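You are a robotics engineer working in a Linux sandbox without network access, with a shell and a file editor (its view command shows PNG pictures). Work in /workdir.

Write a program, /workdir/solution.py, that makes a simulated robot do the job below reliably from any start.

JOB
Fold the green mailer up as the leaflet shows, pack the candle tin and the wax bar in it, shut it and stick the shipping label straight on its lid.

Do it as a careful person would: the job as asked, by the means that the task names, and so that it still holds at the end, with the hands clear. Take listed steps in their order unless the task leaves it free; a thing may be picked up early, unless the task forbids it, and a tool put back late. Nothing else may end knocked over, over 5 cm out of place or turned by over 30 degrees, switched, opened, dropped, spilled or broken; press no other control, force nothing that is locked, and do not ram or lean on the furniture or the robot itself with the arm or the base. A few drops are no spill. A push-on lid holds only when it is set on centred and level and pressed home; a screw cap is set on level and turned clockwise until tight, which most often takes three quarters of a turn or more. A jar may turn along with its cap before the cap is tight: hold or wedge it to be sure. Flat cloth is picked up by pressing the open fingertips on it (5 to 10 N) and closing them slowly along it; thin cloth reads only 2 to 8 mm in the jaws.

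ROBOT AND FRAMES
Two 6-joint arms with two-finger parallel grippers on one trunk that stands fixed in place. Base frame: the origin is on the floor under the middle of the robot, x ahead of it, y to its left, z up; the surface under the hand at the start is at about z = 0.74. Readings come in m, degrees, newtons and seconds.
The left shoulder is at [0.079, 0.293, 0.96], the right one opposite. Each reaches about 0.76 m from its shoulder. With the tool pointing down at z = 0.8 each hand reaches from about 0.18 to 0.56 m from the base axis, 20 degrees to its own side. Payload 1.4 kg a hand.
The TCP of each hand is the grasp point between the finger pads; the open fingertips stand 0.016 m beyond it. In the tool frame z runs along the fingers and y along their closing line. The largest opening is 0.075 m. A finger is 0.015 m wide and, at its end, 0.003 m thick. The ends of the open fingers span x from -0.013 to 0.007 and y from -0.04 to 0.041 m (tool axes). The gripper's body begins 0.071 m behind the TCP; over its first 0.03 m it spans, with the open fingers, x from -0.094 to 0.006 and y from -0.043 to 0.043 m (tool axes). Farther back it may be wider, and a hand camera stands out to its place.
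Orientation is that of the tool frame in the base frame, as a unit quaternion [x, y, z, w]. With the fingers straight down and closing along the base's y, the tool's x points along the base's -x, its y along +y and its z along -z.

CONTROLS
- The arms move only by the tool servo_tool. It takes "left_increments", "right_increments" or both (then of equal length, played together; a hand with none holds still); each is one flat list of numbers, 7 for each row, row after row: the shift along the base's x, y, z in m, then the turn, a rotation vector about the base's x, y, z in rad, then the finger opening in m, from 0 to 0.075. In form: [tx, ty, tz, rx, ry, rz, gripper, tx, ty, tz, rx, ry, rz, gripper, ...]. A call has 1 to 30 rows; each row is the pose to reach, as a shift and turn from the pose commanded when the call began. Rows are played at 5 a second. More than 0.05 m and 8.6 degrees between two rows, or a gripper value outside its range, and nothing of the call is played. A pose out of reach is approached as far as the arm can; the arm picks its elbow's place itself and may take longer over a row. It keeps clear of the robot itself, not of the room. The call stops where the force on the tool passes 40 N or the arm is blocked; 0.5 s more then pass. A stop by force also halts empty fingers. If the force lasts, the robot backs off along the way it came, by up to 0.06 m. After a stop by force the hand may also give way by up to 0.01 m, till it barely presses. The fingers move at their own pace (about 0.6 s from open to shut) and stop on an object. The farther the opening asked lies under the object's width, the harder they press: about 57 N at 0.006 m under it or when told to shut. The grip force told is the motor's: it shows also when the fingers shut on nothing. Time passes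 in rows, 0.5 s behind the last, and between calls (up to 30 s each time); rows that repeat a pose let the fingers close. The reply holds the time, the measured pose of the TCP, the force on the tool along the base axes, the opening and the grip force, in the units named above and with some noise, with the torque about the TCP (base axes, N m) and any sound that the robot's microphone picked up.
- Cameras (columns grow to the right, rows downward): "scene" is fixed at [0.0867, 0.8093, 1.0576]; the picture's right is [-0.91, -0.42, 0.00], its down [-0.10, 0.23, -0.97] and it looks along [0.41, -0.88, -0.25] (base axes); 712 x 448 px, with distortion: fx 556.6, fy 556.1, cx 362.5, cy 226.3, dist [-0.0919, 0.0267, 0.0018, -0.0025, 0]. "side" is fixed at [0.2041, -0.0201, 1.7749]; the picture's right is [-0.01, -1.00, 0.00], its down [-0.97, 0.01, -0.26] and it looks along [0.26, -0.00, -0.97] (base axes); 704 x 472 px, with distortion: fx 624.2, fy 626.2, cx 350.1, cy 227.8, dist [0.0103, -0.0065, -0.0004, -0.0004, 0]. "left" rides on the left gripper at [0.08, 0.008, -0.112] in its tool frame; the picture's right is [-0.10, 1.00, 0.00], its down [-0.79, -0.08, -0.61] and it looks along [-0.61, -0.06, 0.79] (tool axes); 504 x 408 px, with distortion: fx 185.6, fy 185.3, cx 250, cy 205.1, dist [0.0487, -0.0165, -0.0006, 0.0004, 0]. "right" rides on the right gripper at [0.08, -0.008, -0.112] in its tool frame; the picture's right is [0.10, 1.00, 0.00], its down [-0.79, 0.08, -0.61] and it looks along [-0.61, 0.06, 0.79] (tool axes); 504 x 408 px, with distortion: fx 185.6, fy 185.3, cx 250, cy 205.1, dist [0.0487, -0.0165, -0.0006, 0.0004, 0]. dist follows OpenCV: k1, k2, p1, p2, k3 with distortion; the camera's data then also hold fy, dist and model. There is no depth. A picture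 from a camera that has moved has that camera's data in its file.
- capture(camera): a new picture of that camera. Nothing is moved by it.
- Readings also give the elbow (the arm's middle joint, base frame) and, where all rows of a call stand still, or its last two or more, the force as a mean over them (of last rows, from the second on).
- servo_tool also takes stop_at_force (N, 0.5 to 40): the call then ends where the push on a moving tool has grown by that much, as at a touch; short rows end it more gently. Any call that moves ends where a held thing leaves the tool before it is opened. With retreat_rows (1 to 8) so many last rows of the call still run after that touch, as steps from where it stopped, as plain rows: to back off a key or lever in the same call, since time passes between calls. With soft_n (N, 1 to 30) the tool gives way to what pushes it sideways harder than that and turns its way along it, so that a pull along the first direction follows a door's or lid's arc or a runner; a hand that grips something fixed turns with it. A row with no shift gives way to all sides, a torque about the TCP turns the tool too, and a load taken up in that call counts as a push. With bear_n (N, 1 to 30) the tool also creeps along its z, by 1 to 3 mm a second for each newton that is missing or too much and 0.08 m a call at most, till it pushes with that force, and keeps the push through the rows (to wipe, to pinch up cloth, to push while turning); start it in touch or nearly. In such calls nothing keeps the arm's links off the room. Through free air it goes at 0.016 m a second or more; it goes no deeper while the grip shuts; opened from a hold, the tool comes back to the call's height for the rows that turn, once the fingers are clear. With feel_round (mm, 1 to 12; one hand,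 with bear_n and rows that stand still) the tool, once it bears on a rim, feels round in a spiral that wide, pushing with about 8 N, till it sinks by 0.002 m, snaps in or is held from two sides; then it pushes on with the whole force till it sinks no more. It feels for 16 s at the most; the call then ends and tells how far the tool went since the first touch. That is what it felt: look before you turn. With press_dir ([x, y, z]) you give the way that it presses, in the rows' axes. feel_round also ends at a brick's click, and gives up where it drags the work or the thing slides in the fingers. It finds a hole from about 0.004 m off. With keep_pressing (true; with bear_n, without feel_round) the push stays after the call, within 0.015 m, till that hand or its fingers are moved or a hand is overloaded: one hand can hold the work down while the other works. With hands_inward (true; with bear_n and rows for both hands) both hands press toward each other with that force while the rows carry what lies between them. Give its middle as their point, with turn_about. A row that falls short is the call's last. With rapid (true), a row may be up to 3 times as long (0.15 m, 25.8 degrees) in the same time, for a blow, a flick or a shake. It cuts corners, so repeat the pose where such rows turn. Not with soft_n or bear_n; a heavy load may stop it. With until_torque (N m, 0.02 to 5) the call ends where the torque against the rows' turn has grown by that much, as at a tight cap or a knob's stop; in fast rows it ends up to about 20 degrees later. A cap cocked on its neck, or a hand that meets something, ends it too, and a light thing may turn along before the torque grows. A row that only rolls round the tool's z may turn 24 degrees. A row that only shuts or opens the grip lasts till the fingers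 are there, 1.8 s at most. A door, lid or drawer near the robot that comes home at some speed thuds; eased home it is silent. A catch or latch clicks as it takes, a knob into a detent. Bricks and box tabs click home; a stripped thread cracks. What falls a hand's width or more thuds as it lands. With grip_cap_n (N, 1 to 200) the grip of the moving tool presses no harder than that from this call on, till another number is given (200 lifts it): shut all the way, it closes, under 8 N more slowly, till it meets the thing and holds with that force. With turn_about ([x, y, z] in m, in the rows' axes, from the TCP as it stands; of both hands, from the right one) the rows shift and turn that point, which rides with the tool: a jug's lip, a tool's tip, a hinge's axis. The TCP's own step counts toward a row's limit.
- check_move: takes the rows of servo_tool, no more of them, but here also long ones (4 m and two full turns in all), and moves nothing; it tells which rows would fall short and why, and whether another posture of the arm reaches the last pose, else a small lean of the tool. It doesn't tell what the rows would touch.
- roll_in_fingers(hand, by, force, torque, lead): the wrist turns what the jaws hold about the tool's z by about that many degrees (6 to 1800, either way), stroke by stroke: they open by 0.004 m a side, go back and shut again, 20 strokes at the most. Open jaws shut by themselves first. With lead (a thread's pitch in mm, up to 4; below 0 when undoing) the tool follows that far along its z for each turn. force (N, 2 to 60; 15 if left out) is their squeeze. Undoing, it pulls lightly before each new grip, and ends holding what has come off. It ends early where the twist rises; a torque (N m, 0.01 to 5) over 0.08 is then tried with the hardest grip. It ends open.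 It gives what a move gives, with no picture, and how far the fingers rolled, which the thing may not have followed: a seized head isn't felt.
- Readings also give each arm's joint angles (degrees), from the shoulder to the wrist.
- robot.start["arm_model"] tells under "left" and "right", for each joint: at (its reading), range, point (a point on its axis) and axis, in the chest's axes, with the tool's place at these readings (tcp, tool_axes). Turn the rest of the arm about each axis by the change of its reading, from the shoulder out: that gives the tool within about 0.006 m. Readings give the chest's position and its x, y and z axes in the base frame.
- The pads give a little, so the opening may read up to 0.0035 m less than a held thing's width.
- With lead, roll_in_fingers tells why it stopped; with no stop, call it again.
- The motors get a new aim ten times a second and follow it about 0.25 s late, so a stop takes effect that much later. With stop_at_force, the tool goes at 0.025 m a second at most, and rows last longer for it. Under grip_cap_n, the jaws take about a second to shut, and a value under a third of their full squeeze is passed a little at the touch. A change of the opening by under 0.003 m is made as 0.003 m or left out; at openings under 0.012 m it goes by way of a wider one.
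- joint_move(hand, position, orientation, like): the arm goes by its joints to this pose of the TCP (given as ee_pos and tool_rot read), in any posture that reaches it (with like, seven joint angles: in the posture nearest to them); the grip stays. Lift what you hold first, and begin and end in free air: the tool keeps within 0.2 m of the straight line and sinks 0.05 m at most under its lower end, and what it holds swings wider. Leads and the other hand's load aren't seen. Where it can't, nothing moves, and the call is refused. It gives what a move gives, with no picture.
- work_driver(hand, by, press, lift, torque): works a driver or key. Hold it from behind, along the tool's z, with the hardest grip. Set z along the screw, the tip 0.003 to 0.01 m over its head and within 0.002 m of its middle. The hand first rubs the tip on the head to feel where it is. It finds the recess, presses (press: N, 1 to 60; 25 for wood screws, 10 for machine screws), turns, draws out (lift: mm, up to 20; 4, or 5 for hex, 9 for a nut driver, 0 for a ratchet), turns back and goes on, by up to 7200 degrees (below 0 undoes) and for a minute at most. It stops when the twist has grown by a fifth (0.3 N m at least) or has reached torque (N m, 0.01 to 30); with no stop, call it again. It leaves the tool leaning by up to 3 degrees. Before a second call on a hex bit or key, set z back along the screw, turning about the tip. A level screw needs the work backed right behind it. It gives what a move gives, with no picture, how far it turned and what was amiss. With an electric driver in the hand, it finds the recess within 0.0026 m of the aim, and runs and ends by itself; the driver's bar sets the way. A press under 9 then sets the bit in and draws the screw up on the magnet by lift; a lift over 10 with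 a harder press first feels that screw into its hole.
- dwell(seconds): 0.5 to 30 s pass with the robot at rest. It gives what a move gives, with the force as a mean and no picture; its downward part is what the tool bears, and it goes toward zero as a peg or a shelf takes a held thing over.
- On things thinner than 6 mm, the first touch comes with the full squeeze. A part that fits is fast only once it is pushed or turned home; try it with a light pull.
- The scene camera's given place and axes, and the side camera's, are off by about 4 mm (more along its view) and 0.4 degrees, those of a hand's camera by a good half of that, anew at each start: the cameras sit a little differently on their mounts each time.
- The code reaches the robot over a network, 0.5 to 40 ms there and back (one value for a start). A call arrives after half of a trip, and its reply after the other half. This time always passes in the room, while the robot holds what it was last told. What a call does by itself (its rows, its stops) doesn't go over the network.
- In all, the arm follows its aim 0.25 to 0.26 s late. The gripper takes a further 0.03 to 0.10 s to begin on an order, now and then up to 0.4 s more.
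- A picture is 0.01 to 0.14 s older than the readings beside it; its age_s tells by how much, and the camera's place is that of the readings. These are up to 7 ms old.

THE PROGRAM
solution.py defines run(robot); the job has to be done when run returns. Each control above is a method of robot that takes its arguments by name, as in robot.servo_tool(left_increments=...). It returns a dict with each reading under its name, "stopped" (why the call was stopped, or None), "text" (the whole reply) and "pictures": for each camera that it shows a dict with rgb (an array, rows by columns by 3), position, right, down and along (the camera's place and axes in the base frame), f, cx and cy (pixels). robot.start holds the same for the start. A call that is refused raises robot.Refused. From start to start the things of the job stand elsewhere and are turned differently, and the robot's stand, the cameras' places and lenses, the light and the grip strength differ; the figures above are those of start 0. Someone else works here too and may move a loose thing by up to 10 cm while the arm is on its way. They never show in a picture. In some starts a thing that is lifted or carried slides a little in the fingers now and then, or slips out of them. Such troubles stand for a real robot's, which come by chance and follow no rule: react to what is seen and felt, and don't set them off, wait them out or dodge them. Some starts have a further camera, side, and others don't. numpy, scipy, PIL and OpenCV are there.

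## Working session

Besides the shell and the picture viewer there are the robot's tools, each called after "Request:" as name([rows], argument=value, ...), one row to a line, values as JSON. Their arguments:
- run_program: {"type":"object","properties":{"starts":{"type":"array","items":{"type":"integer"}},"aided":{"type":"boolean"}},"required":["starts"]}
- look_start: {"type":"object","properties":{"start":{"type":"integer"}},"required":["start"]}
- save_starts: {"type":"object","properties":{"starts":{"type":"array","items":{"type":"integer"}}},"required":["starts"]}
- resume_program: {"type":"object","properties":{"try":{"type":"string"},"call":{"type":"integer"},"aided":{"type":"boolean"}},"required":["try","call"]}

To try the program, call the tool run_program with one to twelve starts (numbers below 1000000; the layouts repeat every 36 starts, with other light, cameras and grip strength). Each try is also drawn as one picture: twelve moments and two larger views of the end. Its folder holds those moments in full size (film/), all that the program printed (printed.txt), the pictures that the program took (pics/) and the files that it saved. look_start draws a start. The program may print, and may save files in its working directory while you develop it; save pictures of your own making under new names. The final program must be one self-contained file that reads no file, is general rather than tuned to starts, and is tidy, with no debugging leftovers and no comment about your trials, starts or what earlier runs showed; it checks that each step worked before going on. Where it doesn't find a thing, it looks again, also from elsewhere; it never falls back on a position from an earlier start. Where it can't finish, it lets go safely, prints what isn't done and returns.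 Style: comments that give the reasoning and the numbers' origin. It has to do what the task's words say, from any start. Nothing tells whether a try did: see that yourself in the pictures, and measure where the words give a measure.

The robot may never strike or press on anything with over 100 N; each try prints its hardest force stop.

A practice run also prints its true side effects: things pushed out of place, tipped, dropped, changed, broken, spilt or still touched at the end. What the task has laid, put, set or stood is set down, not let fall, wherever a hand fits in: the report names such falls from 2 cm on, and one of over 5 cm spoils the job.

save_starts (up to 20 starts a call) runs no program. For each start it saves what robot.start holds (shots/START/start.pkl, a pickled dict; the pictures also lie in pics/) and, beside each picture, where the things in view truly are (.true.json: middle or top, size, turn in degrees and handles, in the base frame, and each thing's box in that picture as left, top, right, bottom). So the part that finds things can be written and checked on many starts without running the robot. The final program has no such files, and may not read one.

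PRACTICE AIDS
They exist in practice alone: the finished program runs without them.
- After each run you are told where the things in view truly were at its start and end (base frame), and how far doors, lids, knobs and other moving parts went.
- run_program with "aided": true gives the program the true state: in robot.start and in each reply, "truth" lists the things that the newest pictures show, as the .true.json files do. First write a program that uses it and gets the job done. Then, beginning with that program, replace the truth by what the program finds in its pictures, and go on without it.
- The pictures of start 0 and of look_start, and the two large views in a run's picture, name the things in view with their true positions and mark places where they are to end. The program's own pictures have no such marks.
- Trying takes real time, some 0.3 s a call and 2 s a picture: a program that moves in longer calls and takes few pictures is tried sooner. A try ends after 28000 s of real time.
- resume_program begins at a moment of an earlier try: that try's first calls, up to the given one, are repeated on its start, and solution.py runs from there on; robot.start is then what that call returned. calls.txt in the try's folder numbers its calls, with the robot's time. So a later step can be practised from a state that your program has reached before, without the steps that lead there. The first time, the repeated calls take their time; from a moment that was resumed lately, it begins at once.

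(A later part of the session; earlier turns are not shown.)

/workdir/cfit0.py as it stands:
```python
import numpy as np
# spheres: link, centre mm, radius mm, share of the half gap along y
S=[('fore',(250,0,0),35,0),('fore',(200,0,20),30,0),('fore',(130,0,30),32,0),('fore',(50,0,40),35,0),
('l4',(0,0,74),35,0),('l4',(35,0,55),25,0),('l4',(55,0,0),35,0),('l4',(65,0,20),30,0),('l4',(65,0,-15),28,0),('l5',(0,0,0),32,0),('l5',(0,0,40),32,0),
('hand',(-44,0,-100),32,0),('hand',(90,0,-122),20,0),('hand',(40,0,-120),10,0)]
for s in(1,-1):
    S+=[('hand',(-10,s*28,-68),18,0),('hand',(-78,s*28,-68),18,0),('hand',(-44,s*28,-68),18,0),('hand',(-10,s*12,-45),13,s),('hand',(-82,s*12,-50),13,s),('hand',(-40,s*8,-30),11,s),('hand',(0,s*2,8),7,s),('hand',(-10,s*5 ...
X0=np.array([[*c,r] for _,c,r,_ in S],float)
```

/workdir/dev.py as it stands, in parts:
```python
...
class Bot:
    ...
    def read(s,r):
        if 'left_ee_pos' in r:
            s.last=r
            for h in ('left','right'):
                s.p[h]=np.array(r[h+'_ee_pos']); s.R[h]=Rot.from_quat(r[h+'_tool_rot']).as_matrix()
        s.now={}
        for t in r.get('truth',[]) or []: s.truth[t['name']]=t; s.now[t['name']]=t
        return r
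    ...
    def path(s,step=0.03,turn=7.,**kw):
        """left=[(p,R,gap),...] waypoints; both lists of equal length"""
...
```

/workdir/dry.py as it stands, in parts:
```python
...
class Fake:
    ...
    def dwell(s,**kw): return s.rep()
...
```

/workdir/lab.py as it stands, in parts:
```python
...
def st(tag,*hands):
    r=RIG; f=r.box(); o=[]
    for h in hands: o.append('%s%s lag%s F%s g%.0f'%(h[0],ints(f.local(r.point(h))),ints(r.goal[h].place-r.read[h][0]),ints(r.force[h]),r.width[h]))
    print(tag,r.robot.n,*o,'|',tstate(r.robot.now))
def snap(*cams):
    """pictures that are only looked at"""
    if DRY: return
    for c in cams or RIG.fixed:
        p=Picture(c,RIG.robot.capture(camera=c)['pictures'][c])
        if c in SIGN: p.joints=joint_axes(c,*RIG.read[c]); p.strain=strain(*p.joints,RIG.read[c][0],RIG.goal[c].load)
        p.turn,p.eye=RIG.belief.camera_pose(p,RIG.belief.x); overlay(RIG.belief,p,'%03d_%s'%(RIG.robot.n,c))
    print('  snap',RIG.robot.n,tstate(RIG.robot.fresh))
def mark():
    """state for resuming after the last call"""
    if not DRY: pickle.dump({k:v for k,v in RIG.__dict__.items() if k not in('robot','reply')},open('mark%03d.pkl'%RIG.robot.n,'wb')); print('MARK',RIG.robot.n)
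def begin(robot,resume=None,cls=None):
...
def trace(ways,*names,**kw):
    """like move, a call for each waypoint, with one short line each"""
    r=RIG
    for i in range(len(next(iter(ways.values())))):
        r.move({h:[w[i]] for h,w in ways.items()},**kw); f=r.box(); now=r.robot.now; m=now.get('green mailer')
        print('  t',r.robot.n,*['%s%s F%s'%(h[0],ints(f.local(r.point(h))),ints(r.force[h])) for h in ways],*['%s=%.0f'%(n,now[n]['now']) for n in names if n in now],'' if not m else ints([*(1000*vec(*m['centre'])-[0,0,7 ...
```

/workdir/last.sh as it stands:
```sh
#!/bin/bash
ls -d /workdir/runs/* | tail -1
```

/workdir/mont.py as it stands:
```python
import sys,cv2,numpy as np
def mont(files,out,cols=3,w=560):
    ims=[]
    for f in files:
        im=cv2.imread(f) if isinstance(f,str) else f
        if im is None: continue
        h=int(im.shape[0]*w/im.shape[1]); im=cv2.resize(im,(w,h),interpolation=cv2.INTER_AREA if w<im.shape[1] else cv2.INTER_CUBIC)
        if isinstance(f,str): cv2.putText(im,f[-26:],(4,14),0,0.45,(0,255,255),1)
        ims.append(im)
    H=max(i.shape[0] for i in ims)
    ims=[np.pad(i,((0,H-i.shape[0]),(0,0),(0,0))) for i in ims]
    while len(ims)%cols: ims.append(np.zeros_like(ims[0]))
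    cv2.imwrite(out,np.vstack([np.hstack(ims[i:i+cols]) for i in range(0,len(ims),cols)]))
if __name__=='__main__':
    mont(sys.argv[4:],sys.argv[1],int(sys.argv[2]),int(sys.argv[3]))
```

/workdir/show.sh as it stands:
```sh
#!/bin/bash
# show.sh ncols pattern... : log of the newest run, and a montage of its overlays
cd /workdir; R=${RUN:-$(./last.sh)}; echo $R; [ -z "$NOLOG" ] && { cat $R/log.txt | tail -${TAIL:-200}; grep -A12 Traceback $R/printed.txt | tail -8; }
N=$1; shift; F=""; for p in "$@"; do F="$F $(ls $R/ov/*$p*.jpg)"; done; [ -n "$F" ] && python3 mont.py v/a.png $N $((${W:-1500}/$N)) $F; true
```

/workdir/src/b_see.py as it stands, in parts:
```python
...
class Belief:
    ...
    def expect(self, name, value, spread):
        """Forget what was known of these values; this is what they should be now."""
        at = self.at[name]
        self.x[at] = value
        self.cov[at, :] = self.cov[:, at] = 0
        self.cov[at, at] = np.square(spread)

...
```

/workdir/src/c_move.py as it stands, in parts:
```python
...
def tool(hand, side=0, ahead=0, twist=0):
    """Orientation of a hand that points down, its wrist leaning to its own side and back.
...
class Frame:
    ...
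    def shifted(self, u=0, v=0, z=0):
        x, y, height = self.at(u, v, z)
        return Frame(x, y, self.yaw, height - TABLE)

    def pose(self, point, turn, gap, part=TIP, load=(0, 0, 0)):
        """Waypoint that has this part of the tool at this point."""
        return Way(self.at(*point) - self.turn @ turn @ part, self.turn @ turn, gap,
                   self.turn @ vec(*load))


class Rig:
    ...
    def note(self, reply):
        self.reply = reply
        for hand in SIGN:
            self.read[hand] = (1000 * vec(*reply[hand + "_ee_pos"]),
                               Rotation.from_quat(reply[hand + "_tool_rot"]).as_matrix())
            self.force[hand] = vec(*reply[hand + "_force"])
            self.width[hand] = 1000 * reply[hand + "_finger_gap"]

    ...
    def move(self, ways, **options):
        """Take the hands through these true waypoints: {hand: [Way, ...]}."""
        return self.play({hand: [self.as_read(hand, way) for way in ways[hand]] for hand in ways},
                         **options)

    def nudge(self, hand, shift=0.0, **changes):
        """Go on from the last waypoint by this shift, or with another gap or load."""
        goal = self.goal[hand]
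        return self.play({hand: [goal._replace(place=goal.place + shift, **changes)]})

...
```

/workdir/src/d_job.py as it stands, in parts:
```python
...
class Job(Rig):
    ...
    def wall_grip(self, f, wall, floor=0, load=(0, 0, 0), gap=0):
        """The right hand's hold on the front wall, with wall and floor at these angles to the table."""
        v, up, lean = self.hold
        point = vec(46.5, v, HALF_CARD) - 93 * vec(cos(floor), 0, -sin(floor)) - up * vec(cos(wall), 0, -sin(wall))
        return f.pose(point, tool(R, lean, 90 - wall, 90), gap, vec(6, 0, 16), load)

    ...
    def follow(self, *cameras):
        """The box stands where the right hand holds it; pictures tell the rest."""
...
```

```bash
cd /workdir && cat src/b_see.py && cat dry.py
```

```text
# ------------------------------------------------------------------------------ seeing

class Picture:
    """An undistorted picture with its camera, and which of its pixels are card or background."""

    def __init__(self, camera, data):
        self.camera = camera
        self.focal = vec(data["f"], data.get("fy", data["f"]))
        self.centre = vec(data["cx"], data["cy"])
        lens = np.vstack([np.c_[np.diag(self.focal), self.centre], Z])
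        self.rgb = cv2.undistort(np.ascontiguousarray(data["rgb"]), lens,
                                 vec(*data.get("dist", [0] * 5)))
        axes = np.array([data["right"], data["down"], data["along"]], float).T
        self.read = Rotation.from_matrix(axes).as_matrix(), 1000 * vec(*data["position"])
        self.turn, self.eye = self.read
        smooth = cv2.GaussianBlur(self.rgb.astype(np.float32), (0, 0), 0.6)
        self.bright = smooth.mean(-1)
        # The card scores about +0.3 and the table -0.25; the black hands could hide either.
        self.green = (smooth[..., 1] - smooth[..., 0]) / (self.bright + 10)
        self.card = self.green > 0.13
        self.bare = (self.green < -0.15) | ((self.green < 0.02) & (self.bright > 90))
        self.bare &= self.bright > 22

    def project(self, points, pose=None):
        turn, eye = pose or (self.turn, self.eye)
        local = (points - eye) @ turn
        return local[..., :2] / np.maximum(local[..., 2:], 1e-3) * self.focal + self.centre

    def rays(self, pixels):
        flat = (pixels - self.centre) / self.focal
        return np.concatenate([flat, np.ones_like(flat[..., :1])], -1) @ self.turn.T

    def on_plane(self, pixels, height):
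        rays = self.rays(pixels)
        return self.eye + rays * (height - self.eye[2]) / rays[..., 2:]

    @staticmethod
    def sample(image, pixels):
        return map_coordinates(image.astype(np.float32), [pixels[..., 1], pixels[..., 0]], order=1)


class Belief:
    """Kalman filter over the arms' errors, the cameras' errors and the pose and creases of the box.

    The tool lies up to 12 mm and 6 degrees from where it is read.  Most of that is a constant
    offset of each joint; the rest ("play") changes with the posture.  Both are learnt by
    fitting the outline of the card, which is known to a fraction of a mm, in every picture.
    """
    OFFSET = vec(0.8, 0.8, 1.2, 2.5, 2.5, 2.5)
    PLAY = vec(0.2, 0.25, 0.3, 0.6, 0.6, 0.6)
    MOUNT = vec(1.3, 1.3, 2, 0.15, 0.15, 0.15)
    GIVE = 0.2  # the gears give by this share of the motors' lag, which no reading shows
    STAND = vec(4, 4, 7, 0.35, 0.35, 0.35)

    def __init__(self):
        spreads = {"box": vec(8, 8, 0.3, 0.2, 0.2, 3), "creases": np.full(len(PANELS) - 1, 0.3),
                   "scene": self.STAND, "side": self.STAND}
        for hand in SIGN:
            spreads.update({hand: self.MOUNT, hand + " offset": self.OFFSET, hand + " play": self.PLAY})
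        ends = np.cumsum([len(s) for s in spreads.values()])
        self.at = {name: np.arange(end - len(s), end) for (name, s), end in zip(spreads.items(), ends)}
        self.at.update(zip(list(PANEL)[1:], self.at["creases"]))
        self.at.update(zip(("x", "y", "z", "roll", "pitch", "yaw"), self.at["box"]))
        self.x = np.zeros(ends[-1])
        self.cov = np.diag(np.concatenate(list(spreads.values())) ** 2)
        self.x[self.at["z"]] = TABLE
        self.posture = {hand: np.zeros((6, 3)) for hand in SIGN}

    def __getitem__(self, name):
        return self.x[self.at[name]]

    def spread(self, name):
        return np.sqrt(np.diag(self.cov))[self.at[name]]

    def expect(self, name, value, spread):
        """Forget what was known of these values; this is what they should be now."""
        at = self.at[name]
        self.x[at] = value
        self.cov[at, :] = self.cov[:, at] = 0
        self.cov[at, at] = np.square(spread)

    def loosen(self, name, spread):
        self.cov[self.at[name], self.at[name]] += np.square(spread)

    def kept(self, hand, axes):
        """Share of the play last seen that still holds in another posture."""
        return 0.9 * np.exp(-np.sum((axes - self.posture[hand]) ** 2))

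    def true_pose(self, hand, place, turn, load):
        axes, points = joint_axes(hand, place, turn)
        errors = self[hand + " offset"] + self.kept(hand, axes) * self[hand + " play"]
        errors -= self.GIVE * strain(axes, points, place + turn @ TIP, load)
        extra, shift = bent(axes, points, errors)
        return extra @ place + shift, extra @ turn

    def read_pose(self, hand, place, turn, load):
        """What the arm has to read for its tool to be truly at this pose."""
        aim, aim_turn = place, turn
        for _ in range(3):
            got, got_turn = self.true_pose(hand, aim, aim_turn, load)
            aim_turn = turn @ got_turn.T @ aim_turn
            aim = aim + place - got
        return aim, aim_turn

    def poses(self, x=None):
        x = self.x if x is None else x
        return panel_poses(x[self.at["box"]], x[self.at["creases"]])

    def camera_pose(self, pic, x):
        turn, eye = pic.read
        mount = x[self.at[pic.camera]]
        turn, eye = turn @ rot(mount[3:]), eye + turn @ mount[:3]
        if pic.camera in SIGN:
            errors = x[self.at[pic.camera + " offset"]] + x[self.at[pic.camera + " play"]]
            extra, shift = bent(*pic.joints, errors - self.GIVE * pic.strain)
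            turn, eye = extra @ turn, extra @ eye + shift
        return turn, eye

    def take_in(self, pic, place=None, turn=None, load=None):
        """Give a new picture its camera's pose; a hand's picture comes with the tool's reading."""
        if pic.camera in SIGN:
            pic.joints = joint_axes(pic.camera, place, turn)
            pic.strain = strain(*pic.joints, place + turn @ TIP, load)
            kept, at = self.kept(pic.camera, pic.joints[0]), self.at[pic.camera + " play"]
            self.x[at] *= kept
            self.cov[at, :] *= kept
            self.cov[:, at] *= kept
            self.loosen(pic.camera + " play", self.PLAY * np.sqrt(1 - kept ** 2))
            self.posture[pic.camera] = pic.joints[0]
        pic.turn, pic.eye = self.camera_pose(pic, self.x)

    def outline(self, pic):
        """Border points that should stand against the background, with their outward normals."""
        turns, shifts = poses = self.poses()
        turns, shifts = turns[RIM_PANEL], shifts[RIM_PANEL]
        points = np.einsum("nij,nj->ni", turns, RIM) + shifts
        out, up = np.einsum("nij,nj->ni", turns, RIM_OUT), turns[:, :, 2]
        pixels = pic.project(points)
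        along = unit(pic.project(points + np.cross(up, out)) - pixels + 1e-9)
        normals = along[:, ::-1] * vec(1, -1)
        normals *= np.sign(np.sum((pic.project(points + out) - pixels) * normals, 1))[:, None]
        # Of the card's two faces, the one that sticks out farther makes the outline.
        face = np.sign(np.sum((pic.project(points + up) - pixels) * normals, 1))[:, None]
        pixels = pic.project(points + face * up * HALF_CARD)
        good = np.all((pixels > 4) & (pixels < vec(*pic.card.shape[::-1]) - 5), 1)
        for beyond in (1.5, 4):
            good[good] = ~meets_card(pic.eye, pic.rays(pixels + beyond * normals)[good], poses)
        return RIM_PANEL[good], (RIM + face * Z * HALF_CARD)[good], normals[good]

    def slopes(self, pic, panels, points, normals):
        """Pixels of these points, and how far they move along their normals with each value."""
        def pixels(x, poses=None, pose=None):
            turns, shifts = poses or self.poses(x)
            world = np.einsum("nij,nj->ni", turns[panels], points) + shifts[panels]
            return pic.project(world, pose or self.camera_pose(pic, x))

        now, poses = pixels(self.x), self.poses()
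        slopes = np.zeros((len(points), len(self.x)))
        for name, at in self.at.items():
            if np.ndim(at) and (name in ("box", "creases") or name.split()[0] == pic.camera):
                for i in at:
                    x = self.x.copy()
                    x[i] += 0.05
                    moved = pixels(x, poses if name.split()[0] == pic.camera else None)
                    slopes[:, i] = np.sum((moved - now) * normals, 1) / 0.05
        return now, slopes

    @staticmethod
    def edges(pic, pixels, normals, reach):
        """Distance along each normal to the nearest step from card to background, or nan."""
        steps = np.arange(-reach.max() - 2, reach.max() + 2.1, 0.5)
        line = pixels[:, None] + steps[:, None] * normals[:, None]
        green, bare = pic.sample(pic.green, line), pic.sample(pic.bare, line) > 0.9
        windows = np.lib.stride_tricks.sliding_window_view(green, 9, axis=1)
        drop = windows[..., 0] - windows[..., -1]
        good = (windows[..., 0] > 0.13) & bare[:, 8:] & (np.abs(steps[4:-4]) <= reach[:, None])
        score = np.where(good, drop * (1 - 0.3 * np.abs(steps[4:-4]) / reach[:, None]), 0)
        best, rows = score.argmax(1), np.arange(len(pixels))
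        window = windows[rows, best]
        share = np.clip((window - window[:, -1:]) / (drop[rows, best, None] + 1e-9), 0, 1)
        return np.where(score.max(1) > 0.12, steps[best] + 0.5 * share.sum(1) - 0.25, np.nan)

    def fit(self, pics):
        """Fit everything to the card's outline in these pictures, coarse to fine.

        Returns the number of outline points that were found where the result has them.
        """
        prior, weight = self.x.copy(), np.linalg.inv(self.cov)
        total, gaps = weight, np.zeros(0)
        for reach in (26, 18, 12, 8, 5, 3, 3):
            rows, gaps = [np.zeros((0, len(prior)))], [[]]
            for pic in pics:
                panels, points, normals = self.outline(pic)
                if len(points):
                    pixels, slopes = self.slopes(pic, panels, points, normals)
                    likely = 3 + 3 * np.sqrt(np.sum(slopes @ self.cov * slopes, 1))
                    found = self.edges(pic, pixels, normals, np.minimum(likely, reach))
                    rows.append(slopes[np.isfinite(found)])
                    gaps.append(found[np.isfinite(found)])
            rows, gaps, step = np.vstack(rows), np.concatenate(gaps), np.zeros(len(prior))
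            for _ in range(4):
                # Neighbours share their errors, so each point counts as good to 1.5 px only.
                trust = 1 / 1.5 ** 2 / (1 + ((gaps - rows @ step) / (reach / 4)) ** 2)
                total = weight + rows.T * trust @ rows
                step = np.linalg.solve(total, rows.T * trust @ gaps + weight @ (prior - self.x))
            self.x += step
            for pic in pics:
                pic.turn, pic.eye = self.camera_pose(pic, self.x)
        self.cov = np.linalg.inv(total)
        return int(np.sum(np.abs(gaps) < 1.5))

    def misfit(self, pics, x=None):
        """Area, in mm squared, where the pictures and this state of the box disagree."""
        poses, area = self.poses(x), 0
        for pic in pics:
            size = np.linalg.norm(self["box"][:3] - pic.eye) / pic.focal[0]
            stride = max(1, round(3.5 / size))
            card, bare = pic.card[::stride, ::stride], pic.bare[::stride, ::stride]
            rays = pic.rays(stride * np.argwhere(card | bare)[:, ::-1])
            near = np.linalg.norm(np.cross(unit(rays), self["box"][:3] - pic.eye), axis=1) < 270
            wrong = meets_card(pic.eye, rays[near], poses) != card[card | bare][near]
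            area += wrong.sum() * (stride * size) ** 2
        return area

    def choose(self, pics, names, options, spread):
        """Take the one of these values that explains the pictures best."""
        def misfit(option):
            x = self.x.copy()
            x[[self.at[name] for name in names]] = option
            return self.misfit(pics, x)

        best = min(options, key=misfit)
        for name, value in zip(names, np.atleast_1d(best)):
            self.expect(name, value, spread)


MAP_CELL = 4.0
MAP_X, MAP_Y = np.arange(-100, 1000, MAP_CELL), np.arange(-700, 800, MAP_CELL)


def from_above(pic, image, height=TABLE):
    """An image of this picture laid on a level plane, on the grid MAP_X by MAP_Y."""
    grid = np.stack(np.meshgrid(MAP_X, MAP_Y, [height], indexing="ij"), -1)[:, :, 0]
    return pic.sample(image, pic.project(grid))


def find_blank(pics):
    """(x, y, yaw) where the flat blank fits the pictures best, and the share of it that was seen."""
    votes = sum(from_above(pic, pic.card * 1.0 - pic.bare) for pic in pics).clip(-1, 1)
    shape = cv2.resize((CHART >= 0).astype(np.float32), None, fx=1 / MAP_CELL, fy=1 / MAP_CELL,
                       interpolation=cv2.INTER_AREA)
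    shape, middle = np.pad(shape, 8), len(shape) / 2 + 7.5
    best = (-1, None)
    for yaw in range(-180, 180, 3):
        turned = cv2.warpAffine(shape, cv2.getRotationMatrix2D((middle, middle), yaw, 1), shape.shape)
        score = cv2.matchTemplate(votes, turned, cv2.TM_CCORR) / shape.sum()
        i, j = np.unravel_index(score.argmax(), score.shape)
        place = vec(MAP_X[i], MAP_Y[j]) + middle * MAP_CELL
        best = max(best, (score[i, j], (*place, yaw)), key=lambda b: b[0])
    return best[1], best[0]
"""dry run: follows the commands exactly and reports reach and collision margins"""
import sys,pickle,numpy as np,kin
from scipy.spatial.transform import Rotation as Rot
S,X=pickle.load(open('/workdir/spheres.pkl','rb'))
X=X.copy(); X[:,3]=np.maximum(X[:,3],[12 if s[0]=='hand' and abs(s[1][2])>40 else 0 for s in S])
def spheres(h,p,R,g):
    q,F,m=kin.ik(h,p,R)
    return np.array([F[l][0]+F[l][1]@(c[:3]/1000+[0,sh*g/2,0]) for (l,_,_,sh),c in zip(S,X)]),q,m
RAD=X[:,3]/1000
from cfit0 import X0
def margins(st):
    a,qa,ma=spheres('left',*st['left']); b,qb,mb=spheres('right',*st['right'])
    arm=(np.linalg.norm(a[:,None]-b,axis=-1)-RAD[:,None]-RAD).min()*1000
    r0=X0[:,3]/1000
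    body=[(np.maximum(c[:,0]-r0-0.152,c[:,2]-r0-0.9)).min()*1000 for c in(a,b)]
    PL=np.array([[x,y,-70] for x in(-20,-90) for y in(-78,78)])/1000
    HW=np.array([[x,y,-52] for x in(6,-94) for y in(-43,43)]+[[100,0,-122]])/1000; tab=[]
    for i,h in enumerate(('left','right')):
        c=st[h][0]+PL@st[h][1].T; body[i]=min(body[i],np.maximum(c[:,0]-0.152,c[:,2]-0.92).min()*1000)
        tab.append((st[h][0]+HW@st[h][1].T)[:,2].min()*1000-745)
    return dict(jl=ma,jr=mb,arm=arm,bl=body[0],br=body[1],tl=tab[0],tr=tab[1]),qa,qb
class Fake:
    class Refused(Exception): pass
    def __init__(s,n):
        s.start=pickle.load(open(f'/workdir/shots/{n}/start.pkl','rb')); s.n=0
        s.st={h:(np.array(s.start[h+'_ee_pos']),Rot.from_quat(s.start[h+'_tool_rot']).as_matrix(),0.075) for h in('left','right')}
    def rep(s):
        r=dict(s.start); r['stopped']=None
        for h,(p,R,g) in s.st.items():
            r[h+'_ee_pos']=list(p); r[h+'_tool_rot']=Rot.from_matrix(R).as_quat(); r[h+'_finger_gap']=max(g,0.0025); r[h+'_force']=[0,0,30 if (p+R[:,2]*0.016)[2]-abs(R[2,1])*g/2<0.746 else 0]
        r.pop('arm_model'); return r
    def servo_tool(s,**kw):
        s.n+=1; st0=dict(s.st); worst={}
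        rows={h:np.reshape(kw[h+'_increments'],(-1,7)) for h in s.st if h+'_increments' in kw}
        for i in range(len(next(iter(rows.values())))):
            for h,r in rows.items(): s.st[h]=(st0[h][0]+r[i,:3],Rot.from_rotvec(r[i,3:6]).as_matrix()@st0[h][1],r[i,6])
            m,qa,qb=margins(s.st)
            for k,v in m.items():
                if v<4 and v<worst.get(k,(9,))[0]: worst[k]=(round(v),i,(qa if k=='jl' else qb).round().tolist() if k[0]=='j' else '')
        if worst and (lab.line(),set(worst))!=getattr(s,'was',0): print('DRY',lab.line(),worst,file=sys.stderr); s.was=(lab.line(),set(worst))
        return s.rep()
    def dwell(s,**kw): return s.rep()
    def capture(s,camera): return s.rep()
if __name__=='__main__':
    import os,io,lab; lab.DRY=True; lab.Belief.choose=lambda *a,**k:None
    f=Fake(int(sys.argv[1])); import solution; os.chdir('/tmp'); sys.stdout=io.StringIO(); solution.run(f); print('calls',f.n,file=sys.stderr)
```

```bash
cd /workdir && cat runs/052_start26/log.txt && ls runs/052_start26/ov runs/052_start26/ && tail -25 runs/052_start26/calls.txt | cut -c1-150
```

```text
  t 157 l(-8 67 57) F(-5 2 2) Lout=84 Ltop=84 Lin=12 F=83 B=40 (386 5 -0 0 -3)
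  t 158 l(-8 69 48) F(-5 2 5) Lout=84 Ltop=81 Lin=29 F=83 B=40 (386 5 -0 0 -3)
  t 159 l(-7 71 41) F(-3 0 3) Lout=84 Ltop=68 Lin=60 F=83 B=40 (386 5 -0 0 -3)
  t 160 l(-6 74 38) F(-5 0 2) Lout=87 Ltop=79 Lin=62 F=83 B=40 (386 5 -0 0 -3)
  t 161 l(-6 77 38) F(-3 0 2) Lout=88 Ltop=85 Lin=68 F=83 B=40 (386 6 -0 0 -3)
  STOP 162 run:9 stopped in row 1 (left hand): the held thing left the tool; the commanded pose is now the measured one
  t 162 l(-6 79 38) F(-2 2 2) Lout=89 Ltop=81 Lin=87 F=83 B=40 (386 6 -0 0 -3)
  t 163 l(-6 81 37) F(-2 0 8) Lout=89 Ltop=81 Lin=87 F=83 B=40 (386 6 -0 0 -3)
  t 164 l(-9 82 34) F(-1 0 28) Lout=89 Ltop=81 Lin=87 F=83 B=40 (386 6 -0 0 -3)
  STOP 165 run:9 stopped in row 1 (left hand): the force on the tool passed its limit at 43 N (the readings are from after the 
  t 165 l(-7 79 36) F(-2 3 16) Lout=90 Ltop=76 Lin=95 F=83 B=40 (386 6 -0 0 -3)
  STOP 166 run:9 stopped in row 2 (left hand): the force on the tool passed its limit at 57 N (the readings are from after the 
  t 166 l(-7 81 36) F(4 -3 17) Lout=90 Ltop=70 Lin=110 F=83 B=40 (386 6 0 0 -3)
p 166 l(-7 81 36) lag(0 0 0) F(4 -3 17) g9 | Ltop=70 Lin=110 Lfe=89 Lout=90 F=83 Rfe=20 Lbe=89 B=40 (386 6 0 0 -3)
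  snap 167 Ltop=70 Lin=110 Lfe=89 Lout=90 F=83 Rfe=20 Lbe=89 B=40 (386 6 0 0 -3)
  STOP 168 run:11 stopped in row 2 (left hand): the force on the tool passed its limit at 55 N (the readings are from after the 
  t 168 l(-8 81 36) F(7 -2 16) Lout=90 Ltop=75 Lin=106 F=83 B=40 (386 6 0 0 -3)
  STOP 169 run:11 stopped in row 2 (left hand): the force on the tool passed its limit at 57 N (the readings are from after the 
  t 169 l(-6 82 35) F(-3 0 11) Lout=90 Ltop=79 Lin=102 F=84 B=40 (386 6 2 1 -3)
  EXTRA 170 run:11 {'heard': 'click'}
  t 170 l(-8 84 32) F(-2 1 27) Lout=90 Ltop=80 Lin=100 F=84 B=40 (386 6 2 1 -3)
free 171 l(-8 86 21) lag(4 -2 3) F(-0 -0 2) g30 | Lfe=89 Lout=90 Lin=99 Ltop=80 F=85 Rfe=20 Lbe=89 B=40 (386 7 2 2 -3)
  snap 173 Lfe=89 Lout=90 Lin=99 Ltop=80 F=85 Rfe=20 Lbe=89 B=40 (386 7 2 2 -3)
runs/052_start26/:
calls.txt
film
film.png
log.txt
ov
pics
printed.txt
solution.py

runs/052_start26/ov:
167_right.jpg
172_left.jpg
173_right.jpg
149 129.2 s capture
150 129.2 s capture
151 129.2 s capture
152 130.8 s servo_tool
153 132.4 s servo_tool
154 134.4 s servo_tool
155 136.3 s servo_tool
156 137.3 s servo_tool
157 138.0 s servo_tool
158 138.7 s servo_tool
159 140.0 s servo_tool
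160 140.7 s servo_tool
161 141.9 s servo_tool
162 143.9 s servo_tool
163 145.1 s servo_tool
164 146.4 s servo_tool
165 147.5 s servo_tool
166 148.5 s servo_tool
167 148.5 s capture
168 149.6 s servo_tool
169 150.7 s servo_tool
170 151.4 s servo_tool
171 152.3 s servo_tool
172 152.3 s capture
173 152.4 s capture
```

```bash
cd /workdir
cat > solution.py <<'E'
import sys; sys.path.insert(0,'/workdir')
from lab import *
def run(robot):
    r=begin(robot,(51,155)); r.note(robot.start); r.robot.n=173
    r.aim={h:(*r.read[h], r.width[h] if h==L else 0) for h in SIGN}
    r.goal={h:Way(*r.aim[h],np.zeros(3)) for h in SIGN}
    f=r.box()
    r.nudge(L,70*Z); st('up',L,R)
    r.move({R:[r.wall_grip(f,88,load=-3*Z)]}); st('88',R)
    r.belief.expect('left outer',90,2); r.belief.expect('left top',80,3); r.belief.expect('left inner',99,3)
    r.belief.expect('left front ear',89,2); r.belief.expect('left back ear',89,2); r.belief.expect('back',40,2)
    r.follow(L,'scene','side') if 'side' in r.fixed else r.follow(L,'scene')
    mark()
    names = 'Lout', 'Ltop', 'Lin', 'F', 'B','Lbe','Lfe','lid'
    f=r.box()
    # push the back wall upright from behind with the left finger
    def behind(a,h=50,off=4,force=0):
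        p=vec(46.5+h*cos(a)+off*sin(a),60,h*sin(a)-off*cos(a)+1)
        return f.pose(p,tool(L,60,0,0),SHUT,load=force*vec(-sin(a),0,cos(a)))
    snap(R)
    r.move({R:[r.wall_grip(f,88,gap=40)]}); st('rel',R)
    r.robot.dwell(seconds=1); st('rel',R)
    snap(R,L,'scene')
E
python3 dry.py 26; ls start0/pics; ls v | head -50
```

```text
000_left.json
000_left.png
000_right.json
000_right.png
000_scene.json
000_scene.png
000_side.json
000_side.png
a.png
b.png
m1.png
m2.pngDRY run:9 {'tr': (-131, 14, ''), 'jr': (-60, 14, [26.0, 88.0, 56.0, 61.0, 40.0, 178.0])}
DRY run:21 {'jr': (-167, 13, [40.0, 104.0, 14.0, 106.0, -12.0, 112.0]), 'tr': (-131, 0, '')}
calls 3
```

Request:
resume_program(try="052_start26", call=173, aided=true)

```text
start 26: the program ran to its end; ended at 158 s after 11 calls; force stops 4, the hardest at 57 N; side effects: sp mailer front is still touched; picture: runs/053_start26/film.png
truly, at the start (base frame, m): green mailer middle [0.326, 0.017, 0.741], turned -88.0 degrees; candle tin middle [0.334, 0.46, 0.75], turned 85.0 degrees; green mailer inside top [0.33, 0.017, 0.743], turned -88.0 degrees; wax bar middle [0.411, 0.292, 0.749], turned -117.0 degrees; shipping label middle [0.444, -0.267, 0.815], turned -67.0 degrees; green mailer left inner wall middle [0.319, 0.211, 0.741], turned to -0.0 degrees (shut 90.0, open 0.0); green mailer right front ear middle [0.254, -0.096, 0.741], turned to -0.0 degrees (shut 90.0, open 0.0); green mailer left wall top middle [0.32, 0.177, 0.741], turned to -0.0 degrees (shut 90.0, open 0.0); green mailer right outer wall middle [0.331, -0.108, 0.741], turned to -0.0 degrees (shut 90.0, open 0.0); green mailer front wall middle [0.249, 0.014, 0.741], turned to 0.0 degrees (shut 90.0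, open 0.0); green mailer right wall top middle [0.332, -0.143, 0.741], turned to -0.0 degrees (shut 90.0, open 0.0); green mailer left outer wall middle [0.322, 0.142, 0.741], turned to -0.0 degrees (shut 90.0, open 0.0); green mailer right inner wall middle [0.334, -0.177, 0.741], turned to -0.0 degrees (shut 90.0, open 0.0); green mailer right back ear middle [0.407, -0.09, 0.741], turned to 0.0 degrees (shut 90.0, open 0.0); green mailer left front ear middle [0.246, 0.124, 0.741], turned to -0.0 degrees (shut 90.0, open 0.0); green mailer left back ear middle [0.399, 0.13, 0.741], turned to 0.0 degrees (shut 90.0, open 0.0)
truly, at the end (base frame, m): green mailer middle [0.389, 0.01, 0.754], turned -94.0 degrees; candle tin middle [0.334, 0.46, 0.75], turned 85.0 degrees; green mailer inside top [0.393, 0.01, 0.754], turned -94.0 degrees; wax bar middle [0.411, 0.292, 0.749], turned -117.0 degrees; shipping label middle [0.444, -0.268, 0.815], turned -67.0 degrees; green mailer left wall top middle [0.411, 0.099, 0.815], turned to 80.0 degrees (shut 90.0, open 0.0); green mailer left front ear middle [0.376, 0.101, 0.79], turned to 89.4 degrees (shut 90.0, open 0.0); green mailer front wall middle [0.351, 0.012, 0.797], turned to 88.6 degrees (shut 90.0, open 0.0); green mailer right front ear middle [0.351, -0.097, 0.794], turned to 20.0 degrees (shut 90.0, open 0.0); green mailer left inner wall middle [0.403, 0.096, 0.786], turned to 99.2 degrees (shut 90.0, open 0.0); green mailer left outer wall middle [0.403, 0.103, 0.784], turned to 89.6 degrees (shut 90.0, open 0.0); green mailer right outer wall middle [0.381, -0.115, 0.754], turned to -0.1 degrees (shut 90.0, open 0.0); green mailer left back ear middle [0.458, 0.096, 0.772], turned to 89.1 degrees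 (shut 90.0, open 0.0); green mailer right wall top middle [0.379, -0.149, 0.754], turned to 0.6 degrees (shut 90.0, open 0.0); green mailer right back ear middle [0.454, -0.104, 0.754], turned to 0.1 degrees (shut 90.0, open 0.0); green mailer back wall middle [0.462, 0.006, 0.755], turned to 39.7 degrees (shut 90.0, open 0.0)
truly, parts that move: green mailer left inner wall turns from 90 (shut) to 0 (open) degrees: -0 at the start, -0 to 110.5 on the way, 99.2 at the end; green mailer right front ear turns from 90 (shut) to 0 (open) degrees: -0 at the start, -0 to 20.2 on the way, 20 at the end; green mailer left wall top turns from 90 (shut) to 0 (open) degrees: -0 at the start, -0 to 85.3 on the way, 80 at the end; green mailer right outer wall turns from 90 (shut) to 0 (open) degrees: -0 at the start, -1.2 to 2.9 on the way, -0.1 at the end; green mailer front wall turns from 90 (shut) to 0 (open) degrees: 0 at the start, 0 to 91.9 on the way, 88.6 at the end; green mailer right wall top turns from 90 (shut) to 0 (open) degrees: -0 at the start, -0 to 4.6 on the way, 0.6 at the end; green mailer left outer wall turns from 90 (shut) to 0 (open) degrees: -0 at the start, -8.8 to 90.3 on the way, 89.6 at the end; green mailer right inner wall turns from 90 (shut) to 0 (open) degrees: -0 at the start, -0 to -0 on the way, -0 at the end
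```

```bash
cd /workdir && ./show.sh 3 _
```

```text
/workdir/runs/053_start26
up 174 l(-5 84 85) lag(-2 2 6) F(0 -1 -2) g30 r(-51 -43 42) lag(0 0 0) F(-2 -2 3) g2 | Ltop=80 F=85 Rfe=20 Lin=99 Lout=90 Lfe=89 Lbe=89 B=40 (386 7 2 2 -3)
88 175 r(-46 -40 40) lag(-1 -1 0) F(-3 -3 7) g2 | Ltop=80 F=89 Rfe=20 Lin=99 Lfe=89 Lout=90 Lbe=89 Rout=2 B=40 (387 10 -0 0 -3)
  see 178 follow:182 lescsi 609 F=88/89 B=41/40 Lfe=87/89 Lbe=90/89 Lout=89/90 Ltop=79/80 Lin=99/99 Rfe=24/20 Rout=0/2 box(376 16 0 -0 0 -3)/(387 10 -0 0 -3)
MARK 178
  snap 179 Ltop=80 F=89 Rfe=20 Lin=99 Lfe=89 Lout=90 Lbe=89 Rout=2 B=40 (387 10 -0 0 -3)
rel 180 r(-49 -43 38) lag(1 2 3) F(2 0 0) g40 | Ltop=80 Lfe=89 F=89 Rfe=20 Lin=99 Lout=90 Lbe=89 B=40 (389 10 12 15 -4)
rel 181 r(-49 -43 38) lag(1 2 3) F(2 0 0) g40 | Ltop=80 Lfe=89 F=89 Rfe=20 Lin=99 Lout=90 Lbe=89 B=40 (389 10 12 15 -4)
  snap 184 Ltop=80 Lfe=89 F=89 Rfe=20 Lin=99 Lout=90 Lbe=89 B=40 (389 10 12 15 -4)
```

View /workdir/v/a.png

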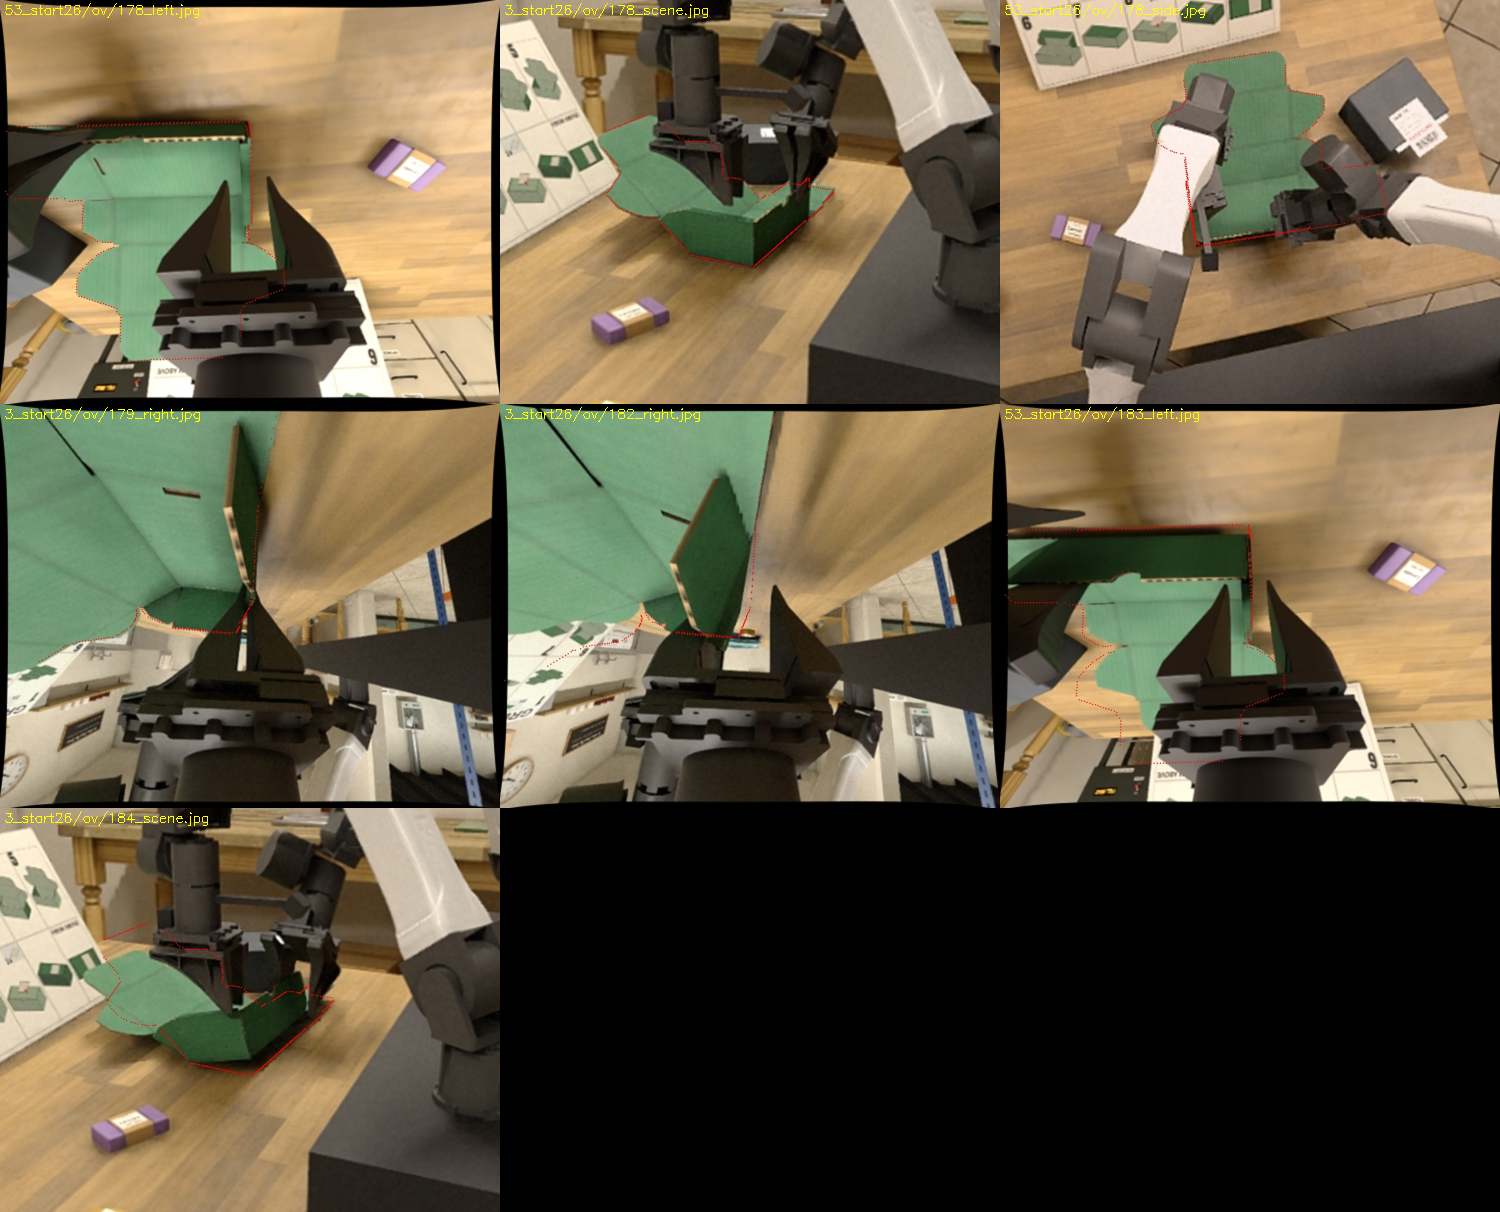

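```bash
cd /workdir && cat > solution.py <<'E'
import sys; sys.path.insert(0,'/workdir')
from lab import *
def run(robot):
    r=begin(robot,(53,178)); r.belief.x[r.belief.at['x']]=385;r.belief.x[r.belief.at['y']]=10; f=r.box()
    names = 'Lout', 'Ltop', 'Lin', 'F', 'B','Lbe','lid','tuck'
    def behind(a,v=62,off=10,h=158):
        p=vec(46.5+h*cos(a)+off*sin(a),v,h*sin(a)-off*cos(a)+1)
        return f.pose(p,tool(L,65-(a-40)/3,0,0),SHUT)
    r.move({L:[f.pose((0,170,150),tool(L,20),SHUT),f.pose((120,180,150),tool(L,55),SHUT),behind(38,170,35,175),behind(38,62,35,175)]})
    st('in',L); snap('scene')
    trace({L:[behind(a) for a in (45,55,65,72,78,84,90,96,102,90,80,70,60)]},*names)
    snap('scene')
E
python3 dry.py 26
```

```text
DRY run:9 {'jl': (-75, 12, [3.0, 89.0, 14.0, 86.0, -67.0, 15.0])}
DRY run:11 {'jl': (-24, 0, [-8.0, 87.0, 14.0, 65.0, -67.0, -10.0])}
calls 14
```

```bash
cd /workdir && cat > solution.py <<'E'
import sys; sys.path.insert(0,'/workdir')
from lab import *
def run(robot):
    r=begin(robot,(53,178)); r.belief.x[r.belief.at['x']]=385;r.belief.x[r.belief.at['y']]=10; f=r.box()
    r.move({R:[r.wall_grip(f.shifted(-60),89,load=-3*Z)]}); r.belief.x[r.belief.at['x']]=327; r.belief.x[r.belief.at['y']]=13; f=r.box()
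    names = 'Lout', 'Ltop', 'Lin', 'F', 'B','Lbe','lid','tuck'
    def behind(a,v=62,off=10,h=158):
        p=vec(46.5+h*cos(a)+off*sin(a),v,h*sin(a)-off*cos(a)+1)
        return f.pose(p,tool(L,60,15-(a-40)/5,0),SHUT)
    r.move({L:[f.pose((0,170,150),tool(L,20),SHUT),f.pose((120,180,150),tool(L,55,15),SHUT),behind(38,170,35,165),behind(38,62,35,165)]})
    st('in',L); snap('scene')
    trace({L:[behind(a) for a in (45,55,65,72,78,84,90,96,102,90,80,70,60)]},*names)
    snap('scene')
E
python3 dry.py 26
```

```text
calls 15
```

Request:
resume_program(try="053_start26", call=178, aided=true)

```text
start 26: the program ran to its end; ended at 170 s after 17 calls; force stops 0; side effects: sp mailer front is still touched; picture: runs/054_start26/film.png
truly, at the start (base frame, m): green mailer middle [0.326, 0.017, 0.741], turned -88.0 degrees; candle tin middle [0.334, 0.46, 0.75], turned 85.0 degrees; green mailer inside top [0.33, 0.017, 0.743], turned -88.0 degrees; wax bar middle [0.411, 0.292, 0.749], turned -117.0 degrees; shipping label middle [0.444, -0.267, 0.815], turned -67.0 degrees; green mailer left inner wall middle [0.319, 0.211, 0.741], turned to -0.0 degrees (shut 90.0, open 0.0); green mailer right front ear middle [0.254, -0.096, 0.741], turned to -0.0 degrees (shut 90.0, open 0.0); green mailer left wall top middle [0.32, 0.177, 0.741], turned to -0.0 degrees (shut 90.0, open 0.0); green mailer right outer wall middle [0.331, -0.108, 0.741], turned to -0.0 degrees (shut 90.0, open 0.0); green mailer front wall middle [0.249, 0.014, 0.741], turned to 0.0 degrees (shut 90.0, open 0.0); green mailer right wall top middle [0.332, -0.143, 0.741], turned to -0.0 degrees (shut 90.0, open 0.0); green mailer left outer wall middle [0.322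, 0.142, 0.741], turned to -0.0 degrees (shut 90.0, open 0.0); green mailer right inner wall middle [0.334, -0.177, 0.741], turned to -0.0 degrees (shut 90.0, open 0.0); green mailer right back ear middle [0.407, -0.09, 0.741], turned to 0.0 degrees (shut 90.0, open 0.0); green mailer left front ear middle [0.246, 0.124, 0.741], turned to -0.0 degrees (shut 90.0, open 0.0); green mailer left back ear middle [0.399, 0.13, 0.741], turned to 0.0 degrees (shut 90.0, open 0.0)
truly, at the end (base frame, m): green mailer middle [0.346, 0.011, 0.744], turned -93.0 degrees; candle tin middle [0.334, 0.46, 0.75], turned 85.0 degrees; green mailer inside top [0.35, 0.011, 0.745], turned -93.0 degrees; wax bar middle [0.411, 0.292, 0.749], turned -117.0 degrees; shipping label middle [0.444, -0.268, 0.815], turned -67.0 degrees; green mailer front wall middle [0.298, 0.013, 0.773], turned to 89.4 degrees (shut 90.0, open 0.0); green mailer right front ear middle [0.299, -0.096, 0.772], turned to 20.0 degrees (shut 90.0, open 0.0); green mailer right outer wall middle [0.34, -0.114, 0.744], turned to 0.9 degrees (shut 90.0, open 0.0); green mailer left lid wing middle [0.386, 0.113, 0.852], turned to 1.3 degrees (shut 90.0, open 0.0); green mailer back wall middle [0.391, 0.008, 0.777], turned to 90.6 degrees (shut 90.0, open 0.0); green mailer right back ear middle [0.385, -0.102, 0.776], turned to 0.1 degrees (shut 90.0, open 0.0); green mailer lid middle [0.381, 0.009, 0.853], turned to 7.6 degrees (shut 90.0, open 0.0); green mailer right lid wing middle [0.375, -0.096, 0.852], turned to 0.1 degrees (shut 90.0, open 0.0); green mailer right wall top middle [0.338, -0.149, 0.745], turned to 0.6 degrees (shut 90.0, open 0.0); green mailer tuck flap middle [0.367, 0.01, 0.924],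 turned to 0.0 degrees (shut 90.0, open 0.0); green mailer left front ear middle [0.323, 0.102, 0.773], turned to 89.4 degrees (shut 90.0, open 0.0)
truly, parts that move: green mailer left inner wall turns from 90 (shut) to 0 (open) degrees: -0 at the start, -0 to 99.2 on the way, 99.2 at the end; green mailer right front ear turns from 90 (shut) to 0 (open) degrees: -0 at the start, -0 to 20 on the way, 20 at the end; green mailer left wall top turns from 90 (shut) to 0 (open) degrees: -0 at the start, -0 to 80 on the way, 79.6 at the end; green mailer right outer wall turns from 90 (shut) to 0 (open) degrees: -0 at the start, -1.1 to 1.7 on the way, 0.9 at the end; green mailer front wall turns from 90 (shut) to 0 (open) degrees: 0 at the start, 0 to 91.2 on the way, 89.4 at the end; green mailer right wall top turns from 90 (shut) to 0 (open) degrees: -0 at the start, -0 to 0.7 on the way, 0.6 at the end; green mailer left outer wall turns from 90 (shut) to 0 (open) degrees: -0 at the start, -0 to 89.6 on the way, 89.6 at the end; green mailer right inner wall turns from 90 (shut) to 0 (open) degrees: -0 at the start, -0 to -0 on the way, -0 at the end
```

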